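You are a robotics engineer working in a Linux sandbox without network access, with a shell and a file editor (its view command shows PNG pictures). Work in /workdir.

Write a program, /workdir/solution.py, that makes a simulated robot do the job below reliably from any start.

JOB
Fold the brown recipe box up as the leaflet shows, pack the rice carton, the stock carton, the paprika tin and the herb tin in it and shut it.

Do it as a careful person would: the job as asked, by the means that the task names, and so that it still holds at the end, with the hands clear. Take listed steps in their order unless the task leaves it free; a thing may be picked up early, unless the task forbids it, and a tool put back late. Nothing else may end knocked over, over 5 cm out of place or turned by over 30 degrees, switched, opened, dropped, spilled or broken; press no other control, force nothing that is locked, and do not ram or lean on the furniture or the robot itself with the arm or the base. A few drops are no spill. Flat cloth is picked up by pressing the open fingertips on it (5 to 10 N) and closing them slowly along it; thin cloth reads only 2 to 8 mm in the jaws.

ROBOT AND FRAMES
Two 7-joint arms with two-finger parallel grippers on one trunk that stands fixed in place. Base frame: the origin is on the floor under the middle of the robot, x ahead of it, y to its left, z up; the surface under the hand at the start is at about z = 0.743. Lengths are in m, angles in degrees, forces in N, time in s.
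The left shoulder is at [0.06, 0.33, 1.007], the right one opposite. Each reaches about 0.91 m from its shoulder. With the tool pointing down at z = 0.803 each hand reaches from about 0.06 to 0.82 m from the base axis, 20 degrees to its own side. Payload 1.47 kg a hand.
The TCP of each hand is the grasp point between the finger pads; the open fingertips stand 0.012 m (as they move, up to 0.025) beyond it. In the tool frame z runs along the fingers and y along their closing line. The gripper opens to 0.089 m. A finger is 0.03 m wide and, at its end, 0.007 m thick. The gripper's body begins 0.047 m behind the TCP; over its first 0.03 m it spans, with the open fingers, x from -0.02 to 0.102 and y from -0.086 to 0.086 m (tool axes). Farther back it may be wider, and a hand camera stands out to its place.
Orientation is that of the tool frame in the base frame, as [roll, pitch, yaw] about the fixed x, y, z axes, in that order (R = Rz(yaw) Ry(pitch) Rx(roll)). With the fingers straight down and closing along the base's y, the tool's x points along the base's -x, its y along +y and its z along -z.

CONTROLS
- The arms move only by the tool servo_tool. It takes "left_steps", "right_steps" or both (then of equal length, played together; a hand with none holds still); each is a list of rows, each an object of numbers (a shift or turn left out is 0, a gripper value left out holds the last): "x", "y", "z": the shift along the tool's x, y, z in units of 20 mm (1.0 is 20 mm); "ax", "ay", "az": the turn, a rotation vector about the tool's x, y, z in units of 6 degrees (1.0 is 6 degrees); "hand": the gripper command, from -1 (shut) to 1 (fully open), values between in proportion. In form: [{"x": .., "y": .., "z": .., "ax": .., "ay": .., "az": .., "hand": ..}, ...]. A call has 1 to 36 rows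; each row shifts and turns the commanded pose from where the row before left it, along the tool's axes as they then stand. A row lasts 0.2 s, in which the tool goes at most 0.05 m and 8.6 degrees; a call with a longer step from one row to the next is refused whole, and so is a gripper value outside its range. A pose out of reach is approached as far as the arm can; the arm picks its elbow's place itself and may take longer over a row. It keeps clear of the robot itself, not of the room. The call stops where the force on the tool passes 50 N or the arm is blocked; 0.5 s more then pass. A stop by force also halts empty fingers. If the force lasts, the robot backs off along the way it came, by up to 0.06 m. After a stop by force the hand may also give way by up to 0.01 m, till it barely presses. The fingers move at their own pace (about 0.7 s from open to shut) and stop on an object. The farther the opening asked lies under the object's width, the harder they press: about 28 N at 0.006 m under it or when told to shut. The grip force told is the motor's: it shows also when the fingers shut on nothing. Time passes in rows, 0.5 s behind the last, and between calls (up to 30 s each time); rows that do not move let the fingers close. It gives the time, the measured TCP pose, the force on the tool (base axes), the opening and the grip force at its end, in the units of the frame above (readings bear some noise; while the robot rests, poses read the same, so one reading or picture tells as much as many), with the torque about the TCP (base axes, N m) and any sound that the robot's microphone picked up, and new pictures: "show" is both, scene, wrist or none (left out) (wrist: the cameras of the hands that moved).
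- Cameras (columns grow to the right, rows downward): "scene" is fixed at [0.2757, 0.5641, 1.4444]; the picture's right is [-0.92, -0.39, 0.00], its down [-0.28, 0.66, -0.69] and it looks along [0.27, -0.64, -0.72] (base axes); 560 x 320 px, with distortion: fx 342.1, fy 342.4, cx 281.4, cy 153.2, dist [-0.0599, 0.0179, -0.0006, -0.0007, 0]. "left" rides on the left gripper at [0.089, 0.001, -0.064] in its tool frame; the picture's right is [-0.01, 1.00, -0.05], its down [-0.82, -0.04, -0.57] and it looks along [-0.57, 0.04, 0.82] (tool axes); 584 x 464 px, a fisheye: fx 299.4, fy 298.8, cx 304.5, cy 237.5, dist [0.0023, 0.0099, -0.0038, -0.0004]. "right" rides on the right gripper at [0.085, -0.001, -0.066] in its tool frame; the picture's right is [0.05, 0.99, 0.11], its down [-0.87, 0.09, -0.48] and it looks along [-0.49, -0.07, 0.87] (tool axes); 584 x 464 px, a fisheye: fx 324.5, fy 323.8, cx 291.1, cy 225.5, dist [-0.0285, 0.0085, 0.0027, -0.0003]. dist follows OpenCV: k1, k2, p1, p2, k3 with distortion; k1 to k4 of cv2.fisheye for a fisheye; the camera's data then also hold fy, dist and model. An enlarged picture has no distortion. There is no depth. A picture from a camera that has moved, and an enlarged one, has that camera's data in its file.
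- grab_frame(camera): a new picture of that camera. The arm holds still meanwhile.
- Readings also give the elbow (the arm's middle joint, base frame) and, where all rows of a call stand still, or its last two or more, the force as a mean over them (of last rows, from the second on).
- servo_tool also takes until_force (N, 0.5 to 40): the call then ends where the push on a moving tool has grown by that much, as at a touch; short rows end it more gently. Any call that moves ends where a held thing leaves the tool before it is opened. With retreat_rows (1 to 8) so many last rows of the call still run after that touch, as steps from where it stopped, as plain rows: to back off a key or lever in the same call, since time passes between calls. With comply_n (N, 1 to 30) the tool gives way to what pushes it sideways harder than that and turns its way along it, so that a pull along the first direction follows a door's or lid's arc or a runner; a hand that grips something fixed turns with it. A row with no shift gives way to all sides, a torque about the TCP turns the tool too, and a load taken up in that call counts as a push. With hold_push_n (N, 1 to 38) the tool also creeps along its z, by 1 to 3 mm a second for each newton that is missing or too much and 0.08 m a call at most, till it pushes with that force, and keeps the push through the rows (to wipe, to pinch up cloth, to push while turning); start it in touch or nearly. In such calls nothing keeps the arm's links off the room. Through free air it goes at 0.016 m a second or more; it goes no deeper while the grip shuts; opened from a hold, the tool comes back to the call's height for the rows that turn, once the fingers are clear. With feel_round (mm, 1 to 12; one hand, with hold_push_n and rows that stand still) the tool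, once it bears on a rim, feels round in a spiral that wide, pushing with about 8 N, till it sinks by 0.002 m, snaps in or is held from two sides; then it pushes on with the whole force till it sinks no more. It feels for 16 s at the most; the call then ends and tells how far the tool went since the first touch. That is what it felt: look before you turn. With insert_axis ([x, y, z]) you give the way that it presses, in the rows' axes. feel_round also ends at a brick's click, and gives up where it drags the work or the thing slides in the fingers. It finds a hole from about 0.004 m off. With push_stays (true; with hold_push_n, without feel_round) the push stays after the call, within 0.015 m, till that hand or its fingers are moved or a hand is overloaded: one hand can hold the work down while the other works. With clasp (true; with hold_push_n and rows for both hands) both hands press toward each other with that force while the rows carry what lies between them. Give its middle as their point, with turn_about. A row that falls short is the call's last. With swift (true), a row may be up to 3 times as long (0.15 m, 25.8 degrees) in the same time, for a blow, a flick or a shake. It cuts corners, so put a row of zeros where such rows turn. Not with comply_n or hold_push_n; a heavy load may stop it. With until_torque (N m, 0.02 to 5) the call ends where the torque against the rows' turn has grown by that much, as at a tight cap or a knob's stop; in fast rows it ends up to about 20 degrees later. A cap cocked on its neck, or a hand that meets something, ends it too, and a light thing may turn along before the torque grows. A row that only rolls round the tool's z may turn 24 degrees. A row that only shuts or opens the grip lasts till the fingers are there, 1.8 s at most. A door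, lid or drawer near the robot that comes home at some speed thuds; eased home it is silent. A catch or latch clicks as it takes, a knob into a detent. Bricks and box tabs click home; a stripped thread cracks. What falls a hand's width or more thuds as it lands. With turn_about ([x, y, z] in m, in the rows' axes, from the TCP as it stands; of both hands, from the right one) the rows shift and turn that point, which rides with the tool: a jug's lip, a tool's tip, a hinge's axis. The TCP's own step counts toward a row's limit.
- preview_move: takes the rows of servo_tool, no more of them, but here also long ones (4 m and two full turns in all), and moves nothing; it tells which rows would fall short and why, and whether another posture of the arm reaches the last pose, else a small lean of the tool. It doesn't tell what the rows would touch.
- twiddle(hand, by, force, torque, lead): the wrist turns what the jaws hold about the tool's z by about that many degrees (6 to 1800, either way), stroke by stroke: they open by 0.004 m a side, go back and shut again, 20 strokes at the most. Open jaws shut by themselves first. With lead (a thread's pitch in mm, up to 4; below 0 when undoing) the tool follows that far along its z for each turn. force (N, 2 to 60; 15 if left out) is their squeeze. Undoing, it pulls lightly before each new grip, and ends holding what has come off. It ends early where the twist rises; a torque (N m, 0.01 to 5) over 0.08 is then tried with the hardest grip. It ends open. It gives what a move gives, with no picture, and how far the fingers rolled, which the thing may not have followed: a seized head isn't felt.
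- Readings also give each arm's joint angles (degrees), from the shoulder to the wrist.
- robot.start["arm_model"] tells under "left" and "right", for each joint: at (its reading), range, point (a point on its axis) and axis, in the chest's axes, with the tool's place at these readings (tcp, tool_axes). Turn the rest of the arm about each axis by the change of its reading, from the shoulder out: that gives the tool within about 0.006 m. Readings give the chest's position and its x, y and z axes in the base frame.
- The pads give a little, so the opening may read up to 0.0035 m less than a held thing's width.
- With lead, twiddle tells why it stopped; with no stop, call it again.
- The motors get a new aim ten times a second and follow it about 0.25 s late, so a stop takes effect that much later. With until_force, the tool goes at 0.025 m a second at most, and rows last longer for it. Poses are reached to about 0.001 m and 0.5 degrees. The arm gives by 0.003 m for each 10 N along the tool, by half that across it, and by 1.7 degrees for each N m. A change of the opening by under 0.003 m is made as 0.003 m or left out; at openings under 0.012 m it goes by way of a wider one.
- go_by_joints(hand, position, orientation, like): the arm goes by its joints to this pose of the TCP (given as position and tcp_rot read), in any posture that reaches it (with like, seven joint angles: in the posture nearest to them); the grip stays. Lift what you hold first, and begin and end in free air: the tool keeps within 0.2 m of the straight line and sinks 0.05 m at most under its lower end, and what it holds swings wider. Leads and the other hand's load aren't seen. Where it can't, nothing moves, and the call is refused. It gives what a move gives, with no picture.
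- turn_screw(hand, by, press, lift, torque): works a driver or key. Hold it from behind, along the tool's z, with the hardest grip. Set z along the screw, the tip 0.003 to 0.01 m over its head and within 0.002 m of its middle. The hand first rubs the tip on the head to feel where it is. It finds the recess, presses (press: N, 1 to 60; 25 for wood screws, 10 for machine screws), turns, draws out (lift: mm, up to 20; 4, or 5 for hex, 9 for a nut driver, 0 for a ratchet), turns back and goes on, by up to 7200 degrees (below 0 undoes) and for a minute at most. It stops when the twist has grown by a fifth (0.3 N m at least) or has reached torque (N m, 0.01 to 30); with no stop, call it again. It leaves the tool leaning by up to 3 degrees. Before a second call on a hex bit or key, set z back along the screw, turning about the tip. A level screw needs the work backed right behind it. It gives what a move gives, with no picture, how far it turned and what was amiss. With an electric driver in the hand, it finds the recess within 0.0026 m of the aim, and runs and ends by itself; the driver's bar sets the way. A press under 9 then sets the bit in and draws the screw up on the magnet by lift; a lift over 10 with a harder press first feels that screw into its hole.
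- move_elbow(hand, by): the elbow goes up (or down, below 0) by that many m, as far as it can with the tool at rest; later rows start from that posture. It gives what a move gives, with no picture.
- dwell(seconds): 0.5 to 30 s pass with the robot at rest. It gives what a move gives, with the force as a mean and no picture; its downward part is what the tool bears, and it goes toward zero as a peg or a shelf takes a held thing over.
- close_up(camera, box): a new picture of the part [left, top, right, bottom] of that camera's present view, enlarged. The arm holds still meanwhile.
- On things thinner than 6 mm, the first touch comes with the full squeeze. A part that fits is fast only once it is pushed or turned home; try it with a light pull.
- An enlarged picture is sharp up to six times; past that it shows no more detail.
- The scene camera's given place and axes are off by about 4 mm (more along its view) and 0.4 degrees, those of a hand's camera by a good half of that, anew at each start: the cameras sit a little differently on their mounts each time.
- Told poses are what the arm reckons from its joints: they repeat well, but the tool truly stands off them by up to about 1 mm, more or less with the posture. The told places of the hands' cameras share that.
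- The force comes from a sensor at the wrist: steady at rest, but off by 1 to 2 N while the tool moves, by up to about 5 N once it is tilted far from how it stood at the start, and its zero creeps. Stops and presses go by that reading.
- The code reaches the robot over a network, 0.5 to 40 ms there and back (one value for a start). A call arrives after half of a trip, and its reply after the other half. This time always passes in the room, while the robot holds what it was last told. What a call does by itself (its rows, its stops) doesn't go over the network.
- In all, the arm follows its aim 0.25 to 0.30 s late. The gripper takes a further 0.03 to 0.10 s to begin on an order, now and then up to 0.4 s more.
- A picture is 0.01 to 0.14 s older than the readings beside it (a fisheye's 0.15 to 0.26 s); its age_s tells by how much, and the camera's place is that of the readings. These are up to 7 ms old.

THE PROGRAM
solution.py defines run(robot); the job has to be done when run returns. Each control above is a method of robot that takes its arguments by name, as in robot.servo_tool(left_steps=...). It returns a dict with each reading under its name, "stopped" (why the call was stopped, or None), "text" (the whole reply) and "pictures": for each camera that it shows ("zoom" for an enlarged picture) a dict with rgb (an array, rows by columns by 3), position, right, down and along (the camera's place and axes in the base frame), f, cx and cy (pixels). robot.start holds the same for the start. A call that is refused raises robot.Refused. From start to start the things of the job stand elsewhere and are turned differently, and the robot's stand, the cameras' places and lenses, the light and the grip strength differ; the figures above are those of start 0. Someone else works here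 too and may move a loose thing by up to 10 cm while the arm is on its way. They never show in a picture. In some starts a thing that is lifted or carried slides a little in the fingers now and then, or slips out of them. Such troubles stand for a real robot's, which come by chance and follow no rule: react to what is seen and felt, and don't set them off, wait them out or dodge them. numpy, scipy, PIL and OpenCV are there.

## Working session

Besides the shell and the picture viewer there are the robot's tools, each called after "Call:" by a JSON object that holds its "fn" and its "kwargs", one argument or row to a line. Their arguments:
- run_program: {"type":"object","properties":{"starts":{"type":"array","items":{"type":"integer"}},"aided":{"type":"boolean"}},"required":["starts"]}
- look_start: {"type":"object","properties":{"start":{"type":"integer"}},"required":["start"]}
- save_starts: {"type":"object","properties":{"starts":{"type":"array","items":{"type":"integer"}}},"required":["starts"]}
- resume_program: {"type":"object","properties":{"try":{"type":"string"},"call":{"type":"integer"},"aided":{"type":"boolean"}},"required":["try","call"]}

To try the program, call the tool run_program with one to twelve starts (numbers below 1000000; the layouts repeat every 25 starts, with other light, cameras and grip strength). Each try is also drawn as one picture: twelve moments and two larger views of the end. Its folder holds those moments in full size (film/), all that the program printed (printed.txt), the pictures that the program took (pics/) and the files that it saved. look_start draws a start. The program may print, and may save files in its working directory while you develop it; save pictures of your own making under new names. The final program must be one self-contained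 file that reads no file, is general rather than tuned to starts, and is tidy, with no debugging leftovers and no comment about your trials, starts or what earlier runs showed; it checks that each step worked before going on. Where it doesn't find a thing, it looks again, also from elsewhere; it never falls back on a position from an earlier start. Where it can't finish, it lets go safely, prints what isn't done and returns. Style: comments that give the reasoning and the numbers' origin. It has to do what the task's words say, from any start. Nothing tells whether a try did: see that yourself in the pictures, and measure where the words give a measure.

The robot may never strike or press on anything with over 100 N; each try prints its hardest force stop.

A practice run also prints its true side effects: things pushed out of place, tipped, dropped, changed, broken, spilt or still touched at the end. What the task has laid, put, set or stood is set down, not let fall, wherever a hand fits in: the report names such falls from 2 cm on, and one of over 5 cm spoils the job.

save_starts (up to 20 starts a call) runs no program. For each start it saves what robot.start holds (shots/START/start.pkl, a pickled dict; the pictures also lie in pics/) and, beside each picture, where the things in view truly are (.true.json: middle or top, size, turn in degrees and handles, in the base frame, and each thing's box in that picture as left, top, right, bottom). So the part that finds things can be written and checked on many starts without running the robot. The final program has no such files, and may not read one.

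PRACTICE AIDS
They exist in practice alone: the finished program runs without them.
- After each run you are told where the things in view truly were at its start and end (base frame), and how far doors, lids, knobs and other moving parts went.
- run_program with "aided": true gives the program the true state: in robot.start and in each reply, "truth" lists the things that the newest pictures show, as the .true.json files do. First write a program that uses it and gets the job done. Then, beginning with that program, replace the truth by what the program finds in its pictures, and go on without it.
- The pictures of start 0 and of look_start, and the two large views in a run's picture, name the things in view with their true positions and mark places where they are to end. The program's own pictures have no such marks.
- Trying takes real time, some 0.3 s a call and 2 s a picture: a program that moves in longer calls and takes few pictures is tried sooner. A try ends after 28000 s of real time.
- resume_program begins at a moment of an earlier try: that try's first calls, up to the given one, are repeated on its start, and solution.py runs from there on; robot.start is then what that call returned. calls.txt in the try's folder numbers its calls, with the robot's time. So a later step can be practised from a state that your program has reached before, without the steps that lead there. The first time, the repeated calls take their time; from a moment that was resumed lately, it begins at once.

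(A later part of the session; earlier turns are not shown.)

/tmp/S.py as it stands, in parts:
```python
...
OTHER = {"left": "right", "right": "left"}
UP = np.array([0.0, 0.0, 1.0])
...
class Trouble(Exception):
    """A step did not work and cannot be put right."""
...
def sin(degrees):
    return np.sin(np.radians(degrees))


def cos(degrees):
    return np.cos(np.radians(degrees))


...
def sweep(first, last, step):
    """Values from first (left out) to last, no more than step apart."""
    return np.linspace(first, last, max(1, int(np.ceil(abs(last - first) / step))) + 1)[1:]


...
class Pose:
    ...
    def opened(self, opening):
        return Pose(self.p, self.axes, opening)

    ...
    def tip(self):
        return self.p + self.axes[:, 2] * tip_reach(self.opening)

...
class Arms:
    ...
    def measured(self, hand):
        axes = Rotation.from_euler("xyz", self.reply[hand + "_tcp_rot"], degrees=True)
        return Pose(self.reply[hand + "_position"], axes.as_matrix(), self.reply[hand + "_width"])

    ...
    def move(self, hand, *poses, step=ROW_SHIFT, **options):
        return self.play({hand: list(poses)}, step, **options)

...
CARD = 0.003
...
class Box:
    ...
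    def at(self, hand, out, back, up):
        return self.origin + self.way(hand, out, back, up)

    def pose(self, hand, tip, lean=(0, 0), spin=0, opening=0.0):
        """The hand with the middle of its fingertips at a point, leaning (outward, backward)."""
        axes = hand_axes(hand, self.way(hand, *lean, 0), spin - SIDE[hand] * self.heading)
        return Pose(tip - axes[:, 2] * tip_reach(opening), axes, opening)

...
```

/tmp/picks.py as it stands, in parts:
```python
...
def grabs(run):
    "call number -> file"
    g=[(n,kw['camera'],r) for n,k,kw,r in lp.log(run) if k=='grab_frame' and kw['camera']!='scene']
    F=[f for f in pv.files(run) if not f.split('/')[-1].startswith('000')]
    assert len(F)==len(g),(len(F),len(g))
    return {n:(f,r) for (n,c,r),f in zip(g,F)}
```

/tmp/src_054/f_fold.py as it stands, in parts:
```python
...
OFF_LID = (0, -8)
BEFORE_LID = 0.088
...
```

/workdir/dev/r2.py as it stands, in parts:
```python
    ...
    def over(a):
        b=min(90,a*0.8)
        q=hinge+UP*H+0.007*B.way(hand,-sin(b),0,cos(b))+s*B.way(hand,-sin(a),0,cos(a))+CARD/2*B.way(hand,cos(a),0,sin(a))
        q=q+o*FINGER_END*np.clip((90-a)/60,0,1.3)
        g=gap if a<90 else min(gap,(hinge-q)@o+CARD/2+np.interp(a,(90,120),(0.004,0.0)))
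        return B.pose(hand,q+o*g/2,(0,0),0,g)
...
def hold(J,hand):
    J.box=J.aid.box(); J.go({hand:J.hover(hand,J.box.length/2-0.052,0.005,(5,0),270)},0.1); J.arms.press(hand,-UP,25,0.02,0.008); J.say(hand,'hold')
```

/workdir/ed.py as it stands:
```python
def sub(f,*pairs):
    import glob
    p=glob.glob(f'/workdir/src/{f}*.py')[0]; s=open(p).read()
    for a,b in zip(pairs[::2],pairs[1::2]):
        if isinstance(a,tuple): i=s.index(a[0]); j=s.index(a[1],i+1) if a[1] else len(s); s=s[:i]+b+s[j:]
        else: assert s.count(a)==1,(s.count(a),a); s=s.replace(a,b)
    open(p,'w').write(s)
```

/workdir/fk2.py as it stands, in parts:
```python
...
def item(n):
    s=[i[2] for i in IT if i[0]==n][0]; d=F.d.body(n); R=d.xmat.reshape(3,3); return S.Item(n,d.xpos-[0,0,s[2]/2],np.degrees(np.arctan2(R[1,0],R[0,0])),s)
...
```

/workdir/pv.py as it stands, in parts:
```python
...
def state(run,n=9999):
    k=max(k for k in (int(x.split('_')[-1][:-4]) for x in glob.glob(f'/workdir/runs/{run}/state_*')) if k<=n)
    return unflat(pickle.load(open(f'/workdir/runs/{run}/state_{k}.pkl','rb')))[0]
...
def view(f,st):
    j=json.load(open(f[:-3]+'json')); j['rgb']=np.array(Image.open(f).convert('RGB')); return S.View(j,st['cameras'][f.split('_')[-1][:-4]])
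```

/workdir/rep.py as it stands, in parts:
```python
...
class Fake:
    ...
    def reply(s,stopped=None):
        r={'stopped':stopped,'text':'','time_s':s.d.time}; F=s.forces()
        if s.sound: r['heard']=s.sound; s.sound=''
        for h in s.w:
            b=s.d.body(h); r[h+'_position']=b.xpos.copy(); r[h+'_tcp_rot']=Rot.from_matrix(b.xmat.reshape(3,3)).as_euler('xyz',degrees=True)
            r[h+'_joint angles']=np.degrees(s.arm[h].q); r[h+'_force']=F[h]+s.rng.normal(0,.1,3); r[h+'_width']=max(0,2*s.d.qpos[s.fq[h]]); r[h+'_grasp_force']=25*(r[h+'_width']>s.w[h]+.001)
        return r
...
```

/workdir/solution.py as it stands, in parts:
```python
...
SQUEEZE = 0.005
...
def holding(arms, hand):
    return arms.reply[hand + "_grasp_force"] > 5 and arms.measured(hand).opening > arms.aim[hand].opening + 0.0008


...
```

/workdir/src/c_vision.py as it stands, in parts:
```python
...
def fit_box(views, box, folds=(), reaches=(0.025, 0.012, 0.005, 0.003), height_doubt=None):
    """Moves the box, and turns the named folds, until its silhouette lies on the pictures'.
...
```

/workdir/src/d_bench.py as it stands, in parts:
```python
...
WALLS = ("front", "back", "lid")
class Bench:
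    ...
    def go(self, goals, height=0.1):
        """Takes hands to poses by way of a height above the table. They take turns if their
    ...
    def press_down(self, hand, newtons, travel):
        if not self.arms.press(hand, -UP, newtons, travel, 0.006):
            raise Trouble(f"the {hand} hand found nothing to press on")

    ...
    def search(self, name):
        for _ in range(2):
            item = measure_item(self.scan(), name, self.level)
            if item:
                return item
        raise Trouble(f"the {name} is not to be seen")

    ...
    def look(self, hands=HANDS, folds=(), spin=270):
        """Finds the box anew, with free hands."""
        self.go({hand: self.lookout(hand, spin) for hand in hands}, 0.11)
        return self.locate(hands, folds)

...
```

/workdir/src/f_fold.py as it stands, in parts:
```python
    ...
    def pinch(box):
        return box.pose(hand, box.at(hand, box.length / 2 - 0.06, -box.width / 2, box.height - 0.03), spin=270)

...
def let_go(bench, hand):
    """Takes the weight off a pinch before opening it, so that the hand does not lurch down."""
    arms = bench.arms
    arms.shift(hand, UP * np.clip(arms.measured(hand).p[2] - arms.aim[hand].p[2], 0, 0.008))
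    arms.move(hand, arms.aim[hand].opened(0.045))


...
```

```bash
cd /workdir && python - <<'E'
import glob,re,lp,numpy as np
for d in sorted(glob.glob('runs/05[16]_*')):
    t=open(d+'/dev.txt').read(); a,b,c=(int(re.search(r'\[(\d+) \d+s\] > '+k,t)[1]) for k in('nudge_back','clamp_ears','stand_side_up'))
    r=d[5:]; A,B=lp.box(r,a),lp.box(r,b); L={i:x for i,k,kw,x in lp.log(r)}; T={x['name'][17:]:x.get('now') for x in L[c]['truth']}
    an=B.folds['front'],B.folds['back']
    print(d[14:],'bw %.1f>%.1f lid %.0f'%(A.folds['back'],an[1],B.folds['lid']),'ask %.1f got %.1f %.1f -> %.1f'%(min(85-np.mean(an),87-max(an)),T['front wall']-an[0],T['back wall']-an[1],T['back wall']),'g%.0f'%L[a+2]['left_grasp_force'],end=' | ')
E
```

```text
200 bw 67.6>76.2 lid -1 ask 8.9 got 7.5 7.9 -> 84.1 g0 | 201 bw 63.2>71.7 lid 13 ask 11.2 got 11.3 13.7 -> 85.4 g0 | 202 bw 67.1>75.4 lid -0 ask 9.2 got 9.2 9.1 -> 84.5 g0 | 203 bw 57.5>73.1 lid 9 ask 10.4 got 10.5 11.1 -> 84.2 g0 | 204 bw 68.2>78.3 lid 3 ask 8.5 got 9.0 6.7 -> 85.0 g0 | 206 bw 66.4>75.8 lid 0 ask 9.5 got 9.0 9.8 -> 85.6 g0 | 222 bw 66.8>76.5 lid -0 ask 9.0 got 9.3 9.4 -> 85.9 g0 | 223 bw 64.3>74.7 lid -2 ask 9.1 got 8.2 8.4 -> 83.1 g0 | 205 bw 66.3>75.1 lid -2 ask 9.0 got 8.5 7.1 -> 82.2 g0 | 207 bw 63.4>74.1 lid -4 ask 9.8 got 9.0 9.4 -> 83.5 g0 | 209 bw 61.9>70.3 lid -2 ask 10.9 got 10.4 9.6 -> 79.9 g0 | 210 bw 66.0>73.6 lid 8 ask 10.6 got 9.9 11.9 -> 85.5 g0 | 211 bw 63.3>72.5 lid 18 ask 10.8 got 11.0 11.5 -> 84.0 g0 | 213 bw 65.3>73.2 lid 10 ask 10.5 got 9.9 13.1 -> 86.3 g0 | 214 bw 64.0>74.3 lid 12 ask 9.6 got 9.2 9.8 -> 84.1 g0 | 215 bw 64.1>73.4 lid -1 ask 10.4 got 10.8 11.5 -> 84.9 g0 | 216 bw 69.3>76.5 lid 2 ask 8.8 got 8.7 7.1 -> 83.6 g0 | 217 bw 67.4>75.5 lid 9 ask 9.4 got 9.2 10.4 -> 85.9 g0 | 219 bw 66.1>73.6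 lid 8 ask 9.8 got 9.0 9.6 -> 83.2 g0 | 221 bw 65.0>72.5 lid 9 ask 10.7 got 11.0 15.1 -> 87.6 g0 | 
```

```bash
cd /workdir && python - <<'E'
import glob,re,lp,numpy as np,pv,gr
S=pv.S
for d in sorted(glob.glob('runs/05[16]_*')):
    t=open(d+'/dev.txt').read(); a,b,c=(int(re.search(r'\[(\d+) \d+s\] > '+k,t)[1]) for k in('nudge_back','clamp_ears','stand_side_up'))
    r=d[5:]; G=gr.grabs(r); T={x['name'][17:]:x.get('now') for x in G[c][1]['truth']}; o=[]
    for n,k,back in((a,2,66),(b,2,75),(c,1,86)):
        st=pv.state(r,n); B=st['box']; B.folds.update(lid=-1,back=back); f,s=S.fit_box([pv.view(G[i][0],st) for i in range(n-k+1,n+1)],B,('front','back')); o.append(f.folds)
    print(d[14:],'%.1f>%.1f got %.1f %.1f err %.1f %.1f'%(o[0]['back'],o[1]['back'],T['front wall']-o[1]['front'],T['back wall']-o[1]['back'],o[2]['front']-T['front wall'],o[2]['back']-T['back wall']),end=' | ')
E
```

```text
200 67.3>76.2 got 7.5 7.9 err 1.9 1.6 | 201 65.2>73.8 got 11.3 11.6 err -2.0 3.3 | 202 66.7>75.6 got 9.2 8.9 err 0.0 1.6 | 203 63.9>75.6 got 10.5 8.6 err -1.0 0.6 | 204 71.9>79.1 got 9.1 5.9 err 1.9 0.6 | 206 66.8>76.0 got 9.0 9.6 err 0.4 2.6 | 222 69.1>76.8 got 9.3 9.1 err 1.8 1.4 | 223 64.3>74.4 got 8.1 8.7 err 0.3 0.5 | 205 66.7>74.9 got 8.5 7.3 err 0.2 1.2 | 207 64.2>73.6 got 9.0 9.9 err 0.6 1.3 | 209 61.4>70.1 got 10.4 9.8 err -1.1 1.1 | 210 66.5>74.8 got 9.9 10.7 err 0.1 1.3 | 211 64.4>74.5 got 10.9 9.5 err -1.2 1.5 | 213 65.3>74.7 got 9.9 11.6 err 0.4 1.2 | 214 67.4>76.6 got 9.2 7.5 err -0.4 2.4 | 215 63.6>73.4 got 10.8 11.5 err -0.8 1.1 | 216 70.2>77.4 got 8.8 6.2 err 0.9 2.9 | 217 67.1>76.2 got 9.2 9.7 err 0.7 2.3 | 219 66.8>74.8 got 9.0 8.4 err -0.4 2.0 | 221 67.7>75.2 got 11.1 12.4 err -1.9 1.7 | 
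```

```bash
cd /workdir && python - <<'E'
from ed import sub
sub('d_','WALLS = ("front", "back", "lid")','WALLS = ("front", "back")')
sub('f_',
('def flatten_top(','def roll_side_in'),'',
'        flatten_top(bench, hand)\n','',
'bench.look(folds=("back", "lid"))','bench.look(folds=("back",))',
'    box.folds["back"] = 74\n','    box.folds.update(back=74, lid=-1)\n',
('def nudge_back_wall(','def clamp_ears'),'''def nudge_back_wall(bench, hand):
    """Folding the ears has pushed the back wall over. It is pulled upright by an ear, and then
    springs back by 12 degrees, to about the front wall's angle."""
    arms, box = bench.arms, bench.box

    def on_ear(wall, opening=0.0):
        # A point near the ear's end, 60 mm from the wall's crease and 60 degrees ahead of the wall.
        back, up = box.width / 2 + 0.06 * cos(wall + 60), 0.06 * sin(wall + 60)
        return box.pose(hand, box.at(hand, box.length / 2 - 0.002, back, up - 0.018), OFF_LID, opening=opening)

    leaning = box.folds["back"]
    bench.go({hand: on_ear(leaning, 0.03)})
    arms.move(hand, on_ear(leaning))
    arms.move(hand, *[on_ear(wall) for wall in (*sweep(leaning, 90, 7), 84, 78)], step=0.004)
    arms.move(hand, on_ear(78, 0.03))
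    box.folds["back"] = 77


''',
'''upright, by a degree for each 1.1 mm. The side wall only rolls in between walls that are just
    short of upright, so the pinch is taken as high as is needed for 86 degrees and ends on the floor."""''',
'''upright, by a degree for each 1.1 mm. Past 90 degrees a wall is in the inner wall's way, and
    under 83 its ear holds that wall too high for the tabs to catch. So the pinch is taken as high
    as is needed for the middle of that range, and ends on the floor."""''',
'min(85 - np.mean(angles), 87 - max(angles))','min(86.5 - np.mean(angles), 89.5 - max(angles))',
'box.folds.update(front=85, back=85)','box.folds.update(front=86, back=86)',
('def seat_tabs(','def fold_sides'),'''def seat_tabs(bench, hand, clicks):
    """Lets go of the wall and presses on its top, harder and harder, until its two tabs have
    clicked into the floor, which makes so many clicks in all. The hand then stays to hold the box."""
    arms, box = bench.arms, bench.box
    top = box.at(hand, box.length / 2 - 0.007, box.width / 2 - BEFORE_LID + 0.008, box.height + CARD)
    let_go(bench, hand)
    bench.go({hand: box.pose(hand, top + UP * 0.009)}, 0.09)
    for newtons in (25, 33, 40):
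        bench.press_down(hand, newtons, 0.024)
        # Two clicks may sound as one; a wall that still stands on a tab is 3 mm too high.
        if arms.heard.count("click") + (arms.measured(hand).tip[2] < top[2] + 0.001) >= clicks:
            bench.press_down(hand, 10, 0.005)
            return
    raise Trouble(f"the tabs of the {hand} side wall are not in their slots")


''',
'''BEFORE_LID, 0.018))
    bench.go({hand: pinch.opened(0.07)})''','''BEFORE_LID, 0.018))
    bench.go({hand: pinch.opened(0.05)})''',
'''    nudge_back_wall(bench, "left")
    clicks = {}
''','''    for _ in range(3):
        if bench.box.folds["back"] < bench.box.folds["front"] - 1:
            nudge_back_wall(bench, "left")
            bench.look(folds=WALLS)
    clicks = {}
''',
'''            if attempt or hand == "right":
                bench.look(folds=WALLS)
                hold(bench, OTHER[hand])
''','''            if attempt or hand == "right":
                hold(bench, OTHER[hand])
''',
'''                break
            let_go(bench, OTHER[hand])
        else:
            raise Trouble(f"the {hand} side flap''','''                break
            let_go(bench, OTHER[hand])
            bench.look(folds=WALLS)
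        else:
            raise Trouble(f"the {hand} side flap''')
sub('e_',
'''        arms.move(hand, around.opened(item.size[1] - SQUEEZE))
        if holding(arms, hand):
            bench.items[name], arms.carrier = item, hand
            return True
''','''        # The item may be a few millimetres narrower than it looks.
        for narrower in (0.0, 0.0031, 0.0062):
            arms.move(hand, around.opened(item.size[1] - narrower - SQUEEZE))
            if holding(arms, hand) and arms.reply[hand + "_grasp_force"] > 9:
                bench.items[name], arms.carrier = item, hand
                return True
''')
E
sed -n '/> shut_lid/,$p' runs/056_start216/dev.txt | grep -v '#' | sed -E 's/array//g; s/ +/ /g; s/ (l|r)(o|t|i|fe|be|lw)=[0-9]+(\([-+0-9]+\))?//g; s/ (front|back)=\S+//g' | cut -c1-130; grep -E '^\[2[123][0-9] ' runs/056_start219/dev.txt | grep -E ' item |#' | sed -E 's/array//g; s/ +/ /g' | cut -c1-150
```

```text
[351 701s] > shut_lid
[355 708s] fit 2 0.98 at [477.9 42.9] 4.6 err (([ 0.9, -0.1]), -0.4, 0)
[355 708s] > tuck_in left
[380 767s] fit 2 0.99 at [482.9 42.1] 4.2 err (([0.9, 0.1]), 0.2, 0)
[380 767s] fit 2 0.99 at [482.9 42.1] 4.2 err (([0.9, 0.1]), 0.2, 0)
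[380 767s] fit 2 0.99 at [482.9 42.1] 4.1 err (([0.9, 0.1]), 0.1, 0)
[380 767s] fit 2 0.99 at [482.7 42. ] 4.1 err (([0.7, 0. ]), 0.1, 0)
[380 767s] > tuck_in left
[405 824s] fit 2 0.99 at [484.2 41.9] 4.6 err (([ 1.2, -0.1]), -0.4, 0)
[405 824s] fit 2 0.99 at [484.2 41.9] 4.6 err (([ 1.2, -0.1]), -0.4, 0)
[405 824s] fit 2 0.99 at [484.2 41.9] 4.6 err (([ 1.2, -0.1]), -0.4, 0)
[405 824s] fit 2 0.99 at [483.9 41.9] 4.6 err (([ 0.9, -0.1]), -0.4, 0)
[405 824s] > tuck_in left
[430 879s] fit 2 0.98 at [485.7 42.7] 4.9 err (([ 0.7, -0.3]), -0.1, 0)
[430 879s] fit 2 0.98 at [485.7 42.7] 4.9 err (([ 0.7, -0.3]), -0.1, 0)
[430 879s] fit 2 0.98 at [485.7 42.7] 4.9 err (([ 0.7, -0.3]), -0.1, 0)
[430 879s] fit 2 0.99 at [485.5 42.6] 4.8 err (([ 0.5, -0.4]), -0.2, 0)
[435 886s] end {'left top': 93, 'right top': 89, 'left lid wing': 94, 'right lid wing': 93, 'left outer': 90, 'left inner': 86, 'r
[213 446s] item stock carton (([ 675.8, -250.7]), ([65.8, 37.7, 29.6])) err (([-0.2, 1.3]), -1, ([-0.2, 0.7, 2.6]))
[220 460s] # ['heard: thud', 'stopped in row 3 (right hand): the held thing left the tool; the commanded pose is now the measured one']
[223 462s] item stock carton None err None
[223 462s] item stock carton (([ 478.7, -172.5]), ([65.8, 37.7, 29.6])) err (([-2.3, 2.5]), -1, ([-0.2, 0.7, 2.6]))
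[227 470s] item stock carton None err None
[227 470s] item stock carton (([ 481.8, -175.1]), ([65.8, 37.7, 29.6])) err (([ 0.8, -0.1]), 4, ([-0.2, 0.7, 2.6]))
[230 476s] item stock carton (([ 480.1, -173.8]), ([65.8, 37.7, 29.6])) err (([-0.9, 1.2]), 1, ([-0.2, 0.7, 2.6]))
[236 483s] item stock carton (([ 480.6, -174.3]), ([65.8, 37.7, 29.7])) err (([-0.4, 0.7]), 0, ([-0.2, 0.7, 2.7]))
```

```bash
cd /workdir && wc -l src/*.py && cat src/a_base.py src/b_box.py
```

```text
  256 src/a_base.py
   95 src/b_box.py
  389 src/c_vision.py
  134 src/d_bench.py
  359 src/e_goods.py
  526 src/f_fold.py
   24 src/g_run.py
 1783 total
import contextlib
import re

import cv2
import numpy as np
from scipy import ndimage, optimize
from scipy.spatial.transform import Rotation

HANDS = ("left", "right")
SIDE = {"left": -1, "right": 1}
OTHER = {"left": "right", "right": "left"}
UP = np.array([0.0, 0.0, 1.0])

# The gripper, from the robot's description.
OPEN = 0.089
FINGER_WIDTH = 0.031
FINGER_END = 0.0065
# A row may go 0.05 m and 8.6 degrees; a call has 36 rows at most.
ROW_SHIFT, ROW_TURN, CALL_ROWS, ROW_TIME = 0.045, 8.3, 36, 0.2


class Trouble(Exception):
    """A step did not work and cannot be put right."""


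# ---------------------------------------------------------------- geometry

def sin(degrees):
    return np.sin(np.radians(degrees))


def cos(degrees):
    return np.cos(np.radians(degrees))


def vec(*values):
    return np.array(values, float)


def unit(v):
    v = np.asarray(v, float)
    return v / np.linalg.norm(v, axis=-1, keepdims=True)


def turn(axis, degrees):
    return Rotation.from_rotvec(unit(axis) * np.radians(degrees)).as_matrix()


def wrap(degrees, period=360.0):
    return (degrees + period / 2) % period - period / 2


def sweep(first, last, step):
    """Values from first (left out) to last, no more than step apart."""
    return np.linspace(first, last, max(1, int(np.ceil(abs(last - first) / step))) + 1)[1:]


def tip_reach(opening):
    """How far the fingertips stand beyond the TCP. They swing on 55 mm links, which gives
    the 12 mm (open) to 25 mm of the robot's description."""
    return np.sqrt(0.055 ** 2 - (opening / 2 - 0.009) ** 2) - 0.030


def finger_thickness(height):
    """From the pad's face to the finger's back, at a height above its tip (measured on the gripper)."""
    return np.interp(height, (0.040, 0.045, 0.050, 0.058), (0.013, 0.017, 0.023, 0.033))


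class Pose:
    """A hand's TCP, its axes (as columns) and its opening, in the base frame."""

    def __init__(self, p, axes, opening):
        self.p, self.axes, self.opening = np.asarray(p, float), axes, opening

    def moved(self, shift):
        return Pose(self.p + shift, self.axes, self.opening)

    def opened(self, opening):
        return Pose(self.p, self.axes, opening)

    def turned(self, point, axis, degrees):
        r = turn(axis, degrees)
        return Pose(point + r @ (self.p - point), r @ self.axes, self.opening)

    @property
    def tip(self):
        return self.p + self.axes[:, 2] * tip_reach(self.opening)

    def extent(self, direction):
        """How far the fingertips' corners stand out from their middle in a direction."""
        x, y, _ = np.abs(direction @ self.axes)
        return x * FINGER_WIDTH / 2 + y * (self.opening / 2 + FINGER_END)

    def backed(self, direction, gap=0.0):
        """Set back so that the leading corner, not the middle, is a gap short of the tip's place."""
        return self.moved(-direction * (self.extent(direction) + gap))


def hand_axes(hand, lean, spin):
    """Tool axes from a lean (the level direction in which the wrist lies from the fingertips,
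    as long as the tilt in degrees) and a spin. At spin 0 the hand's camera is on the robot's
    side, at 90 toward the other hand; the last joint allows about 0 to 320 on both arms."""
    tilt = Rotation.from_rotvec(np.radians([-lean[1], lean[0], 0.0])).as_matrix()
    return tilt @ turn(UP, -SIDE[hand] * spin) @ np.diag([-1.0, 1.0, -1.0])


def lean_and_spin(hand, axes):
    """The inverse of hand_axes."""
    wrist = -axes[:, 2]
    level = np.hypot(wrist[0], wrist[1])
    lean = wrist[:2] / max(level, 1e-9) * np.degrees(np.arctan2(level, wrist[2]))
    x = hand_axes(hand, lean, 0).T @ axes[:, 0]
    return lean, (SIDE[hand] * np.degrees(np.arctan2(x[1], x[0])) + 45) % 360 - 45


# ---------------------------------------------------------------- the arms

class Arms:
    """Moves the hands through absolute poses. Rows count from the commanded pose, not the
    measured one, so that pose is tracked here. Both hands get rows in every call, which keeps
    up the push of a hand that holds the work."""

    def __init__(self, robot):
        self.robot, self.reply = robot, robot.start
        self.aim = {hand: self.measured(hand) for hand in HANDS}
        self.zero = {hand: np.zeros(3) for hand in HANDS}
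        self.heard, self.carrier = "", None

    def measured(self, hand):
        axes = Rotation.from_euler("xyz", self.reply[hand + "_tcp_rot"], degrees=True)
        return Pose(self.reply[hand + "_position"], axes.as_matrix(), self.reply[hand + "_width"])

    def tare(self, hand):
        """The wrist sensor's zero depends on the tilt, so it is taken anew before a touch."""
        self.zero[hand] = np.array(self.reply[hand + "_force"])

    def settle(self, hand):
        """For a hand in free air. The elbow wanders over many moves, which uses up the last
        joint's range; with an upright hand the fifth joint shows how far. Relative rows add up
        their errors, by some 2 mm in a long swing. Both are put right, and the sensor is tared."""
        goal = self.aim[hand]
        if goal.axes[2, 2] < -0.99 and abs(self.reply[hand + "_joint angles"][4]) > 22:
            with contextlib.suppress(self.robot.Refused):
                self.reply = self.robot.move_elbow(hand=hand, by=0.2)
        drift = self.measured(hand).p - goal.p
        if np.linalg.norm(drift) > 0.0013 and np.linalg.norm(self.reply[hand + "_force"]) < 6:
            self.aim[hand] = goal.moved(drift)
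            self.move(hand, goal)
        self.tare(hand)

    def force(self, hand):
        return np.array(self.reply[hand + "_force"]) - self.zero[hand]

    @staticmethod
    def _row(a, b):
        shift = a.axes.T @ (b.p - a.p) / 0.02
        twist = Rotation.from_matrix(a.axes.T @ b.axes).as_rotvec(degrees=True) / 6
        grip = np.clip(2 * b.opening / OPEN - 1, -1, 1)
        return dict(zip(("x", "y", "z", "ax", "ay", "az", "hand"), map(float, [*shift, *twist, grip])))

    def fill(self, paths, step=ROW_SHIFT):
        """Both hands' paths, equally long and cut into pieces that fit a row."""
        filled = {hand: [self.aim[hand]] for hand in HANDS}
        for i in range(max(len(path) for path in paths.values())):
            legs, count = {}, 1
            for hand in HANDS:
                a = filled[hand][-1]
                b = paths[hand][i] if i < len(paths.get(hand, ())) else a
                twist = Rotation.from_matrix(a.axes.T @ b.axes).as_rotvec()
                legs[hand] = a, b, twist
                count = max(count, int(np.ceil(np.linalg.norm(b.p - a.p) / step)),
                            int(np.ceil(np.degrees(np.linalg.norm(twist)) / ROW_TURN)))
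            for hand, (a, b, twist) in legs.items():
                for t in np.arange(1, count + 1) / count:
                    filled[hand].append(Pose(a.p + t * (b.p - a.p),
                                             a.axes @ Rotation.from_rotvec(t * twist).as_matrix(),
                                             a.opening + t * (b.opening - a.opening)))
        return filled

    def play(self, paths, step=ROW_SHIFT, **options):
        """Runs {hand: [poses]} together. True if an until_force touch ended it."""
        while any(paths.values()):
            filled = self.fill(paths, step)
            rows = {hand + "_steps": [self._row(a, b) for a, b in zip(poses, poses[1:CALL_ROWS + 1])]
                    for hand, poses in filled.items()}
            self.reply = self.robot.servo_tool(**rows, **options)
            self.heard += str(self.reply.get("heard", ""))
            stopped, text = self.reply["stopped"], self.reply["text"]
            row = re.search(r"stopped in row (\d+)", text)
            done = int(row.group(1)) if row else len(rows["left_steps"])
            short = [hand for hand in HANDS if hand + " hand out of reach" in text]
            for hand, poses in filled.items():
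                lost = stopped or hand in short
                self.aim[hand] = self.measured(hand).opened(poses[done].opening) if lost else poses[done]
            # The robot also stops when a flap that slides between the open fingers leaves one of them.
            false_alarm = stopped and "left the tool" in stopped and not self.carrier
            if stopped and not false_alarm and "until_force" in options:
                return True
            if short or (stopped and not false_alarm):
                raise Trouble(stopped or f"the {short[0]} hand fell short of its aim")
            paths = {hand: poses[done + (not stopped):] for hand, poses in filled.items()}
        return False

    def move(self, hand, *poses, step=ROW_SHIFT, **options):
        return self.play({hand: list(poses)}, step, **options)

    def shift(self, hand, by, step=ROW_SHIFT):
        self.move(hand, self.aim[hand].moved(by), step=step)

    def wait(self, seconds):
        self.move("left", *[self.aim["left"]] * max(1, round(seconds / ROW_TIME)))

    def route(self, hand, goal, height, start=None):
        """Poses that go up to a fingertip height, over and down to the goal. Lean and spin change
        on the way over, so the last joint always turns the way that it can. A hand that leans
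        toward its own shoulder lines up with the forearm, where the wrist flips; so the way to
        and from a lean toward the robot bulges toward the other arm."""
        start = start or self.aim[hand]
        a, b = (pose.tip + UP * max(0.0, height - pose.tip[2]) for pose in (start, goal))
        (lean_a, spin_a), (lean_b, spin_b) = (lean_and_spin(hand, pose.axes) for pose in (start, goal))
        around = any(lean[0] < -12 and SIDE[hand] * lean[1] > -12 for lean in (lean_a, lean_b))
        bulge = vec(0, SIDE[hand] * 15) * (around and np.linalg.norm(lean_b - lean_a) > 15)
        swing = np.hypot(spin_b - spin_a, np.linalg.norm(lean_b - lean_a) + 2 * np.linalg.norm(bulge))
        count = int(max(np.linalg.norm(b - a) / ROW_SHIFT, swing / ROW_TURN) * 1.1) + 1
        poses = [start.moved(a - start.tip)]
        for t in np.arange(1, count + 1) / count:
            lean = lean_a + t * (lean_b - lean_a) + 4 * t * (1 - t) * bulge
            axes = hand_axes(hand, lean, spin_a + t * (spin_b - spin_a))
            poses.append(Pose(a + t * (b - a) - axes[:, 2] * tip_reach(goal.opening), axes, goal.opening))
        # Stops act 0.25 s late; at 12 mm a row a knock on the way down stays well under 100 N.
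        return poses + [goal.moved(UP * z) for z in sweep(b[2] - goal.tip[2], 0, 0.012)]

    def reseat(self, hand, pose):
        """Goes to a pose in the posture that all later moves count on: elbow up and a little
        outward, wrist not flipped, last joint far from its ends."""
        orientation = Rotation.from_matrix(pose.axes).as_euler("xyz", degrees=True)
        self.reply = self.robot.go_by_joints(hand=hand, position=pose.p.tolist(), orientation=orientation.tolist(),
                                             like=[20, -15, -5, 130, -2, 62, -78])
        self.aim[hand] = pose.opened(self.aim[hand].opening)

    def press(self, hand, direction, newtons, travel, step=0.0015):
        """Advances in small steps until the hand pushes with that force; False if it has gone
        the travel without. Arm and fingers together give about 1 mm for 2.2 N."""
        gone = 0.0
        for _ in range(int(travel / step) + 6):
            missing = newtons + self.force(hand) @ direction
            if abs(missing) < 0.15 * newtons + 0.3:
                return True
            if gone >= travel:
                break
            advance = np.clip(missing / 2200, -step, step)
            self.shift(hand, direction * advance)
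            gone += advance
        return -self.force(hand) @ direction > 0.5 * newtons


# ---------------------------------------------------------------- the box

CARD = 0.003


def cut_pattern(length, width, height):
    """The flat blank that the leaflet draws, for a box of that size. Coordinates: u along the
    box's length to the right, v from the front wall toward the lid, from the floor's middle.
    Gives {panel: (parent, a point of its crease, the way it points from there, outline)}.
    The allowances are the die's: one card thickness for each layer that a panel has to pass."""
    a, b = length / 2, width / 2
    ear, lid = a - 0.0035, a - 0.0112
    rim = b + height
    nose = rim + width - 0.003
    ear_end, wing, tuck = ear + b - 0.0045, 0.85 * height, 0.9 * height
    inner, inner_end = a + height + 0.007, a + 2 * height + 0.0057

    def both(half):
        return half + [(-u, v) for u, v in half[::-1]]

    panels = {
        "floor": (None, (0, 0), (0, 1), both([(a, -b), (a, b)])),
        "front": ("floor", (0, -b), (0, -1), both([(ear, -rim), (ear, -b)])),
        "back": ("floor", (0, b), (0, 1), both([(ear, b), (ear, rim)])),
        "lid": ("back", (0, rim), (0, 1), both([(lid, rim), (lid, nose)])),
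        "tuck": ("lid", (0, nose), (0, 1), both([
            (lid - 0.003, nose), (lid - 0.004, nose + tuck - 0.02),
            (lid - 0.010, nose + tuck - 0.006), (lid - 0.024, nose + tuck)])),
    }
    for hand, s in SIDE.items():
        half = {
            "outer": ("floor", a, [(a, -b - 0.001), (a + height, -b - 0.001),
                                   (a + height, b + 0.001), (a, b + 0.001)]),
            "top": (hand + " outer", a + height, [(a + height, 0.0025 - b), (inner, 0.0025 - b),
                                                  (inner, b - 0.0025), (a + height, b - 0.0025)]),
            "inner": (hand + " top", inner, [(inner, 0.0025 - b), (inner_end, 0.006 - b),
                                             (inner_end, b - 0.006), (inner, b - 0.0025)]),
            "wing": ("lid", lid, [(lid, rim + 0.003), (lid + 0.15 * wing, rim + 0.0045),
                                  (lid + 0.45 * wing, rim + 0.11 * width),
                                  (lid + 0.72 * wing, rim + 0.24 * width),
                                  (lid + wing, rim + 0.44 * width), (lid + wing, nose - 0.027),
                                  (lid, nose - 0.008)]),
        }
        for wall, t in (("front", -1), ("back", 1)):
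            outline = [(ear, b + 0.0035), (ear_end, b + 0.003), (ear_end, rim - 0.018),
                       (ear + 0.6 * (ear_end - ear), rim - 0.0045), (ear, rim - 0.002)]
            half[wall + " ear"] = (wall, ear, [(u, t * v) for u, v in outline[::t]])
        for name, (parent, crease, outline) in half.items():
            panels[f"{hand} {name}"] = (parent, (s * crease, 0), (s, 0), [(s * u, v) for u, v in outline[::s]])
    return panels


class Box:
    """Where the box lies, how large it is and how far each crease is folded (degrees).
    Its origin is on the table under the floor's middle; at heading 0 the lid points along x."""

    def __init__(self, origin, heading, size, folds=None):
        self.origin, self.heading = np.array(origin, float), float(heading)
        self.length, self.width, self.height = self.size = tuple(size)
        self.folds = dict(folds or {})

    @property
    def axes(self):
        return turn(UP, self.heading - 90)

    def moved(self, origin, heading):
        return Box(origin, heading, self.size, self.folds)

    def way(self, hand, out, back, up):
        """A direction, with the first coordinate counted toward that hand's own side."""
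        return self.axes @ vec(SIDE[hand] * out, back, up)

    def at(self, hand, out, back, up):
        return self.origin + self.way(hand, out, back, up)

    def pose(self, hand, tip, lean=(0, 0), spin=0, opening=0.0):
        """The hand with the middle of its fingertips at a point, leaning (outward, backward)."""
        axes = hand_axes(hand, self.way(hand, *lean, 0), spin - SIDE[hand] * self.heading)
        return Pose(tip - axes[:, 2] * tip_reach(opening), axes, opening)

    def panels(self):
        """{panel: (outline of its middle plane, normal of its inner face)} in the base frame."""
        frames, placed = {None: (self.axes, self.origin + UP * CARD / 2)}, {}
        for name, (parent, crease, way, outline) in cut_pattern(*self.size).items():
            r, t = frames[parent]
            fold = turn((way[1], -way[0], 0), self.folds.get(name, 0.0))
            crease = vec(*crease, 0)
            r, t = frames[name] = r @ fold, t + r @ (crease - fold @ crease)
            placed[name] = np.array(outline) @ r[:, :2].T + t, r[:, 2]
        return placed

    def outlines(self):
        return [outline for outline, _ in self.panels().values()]
```

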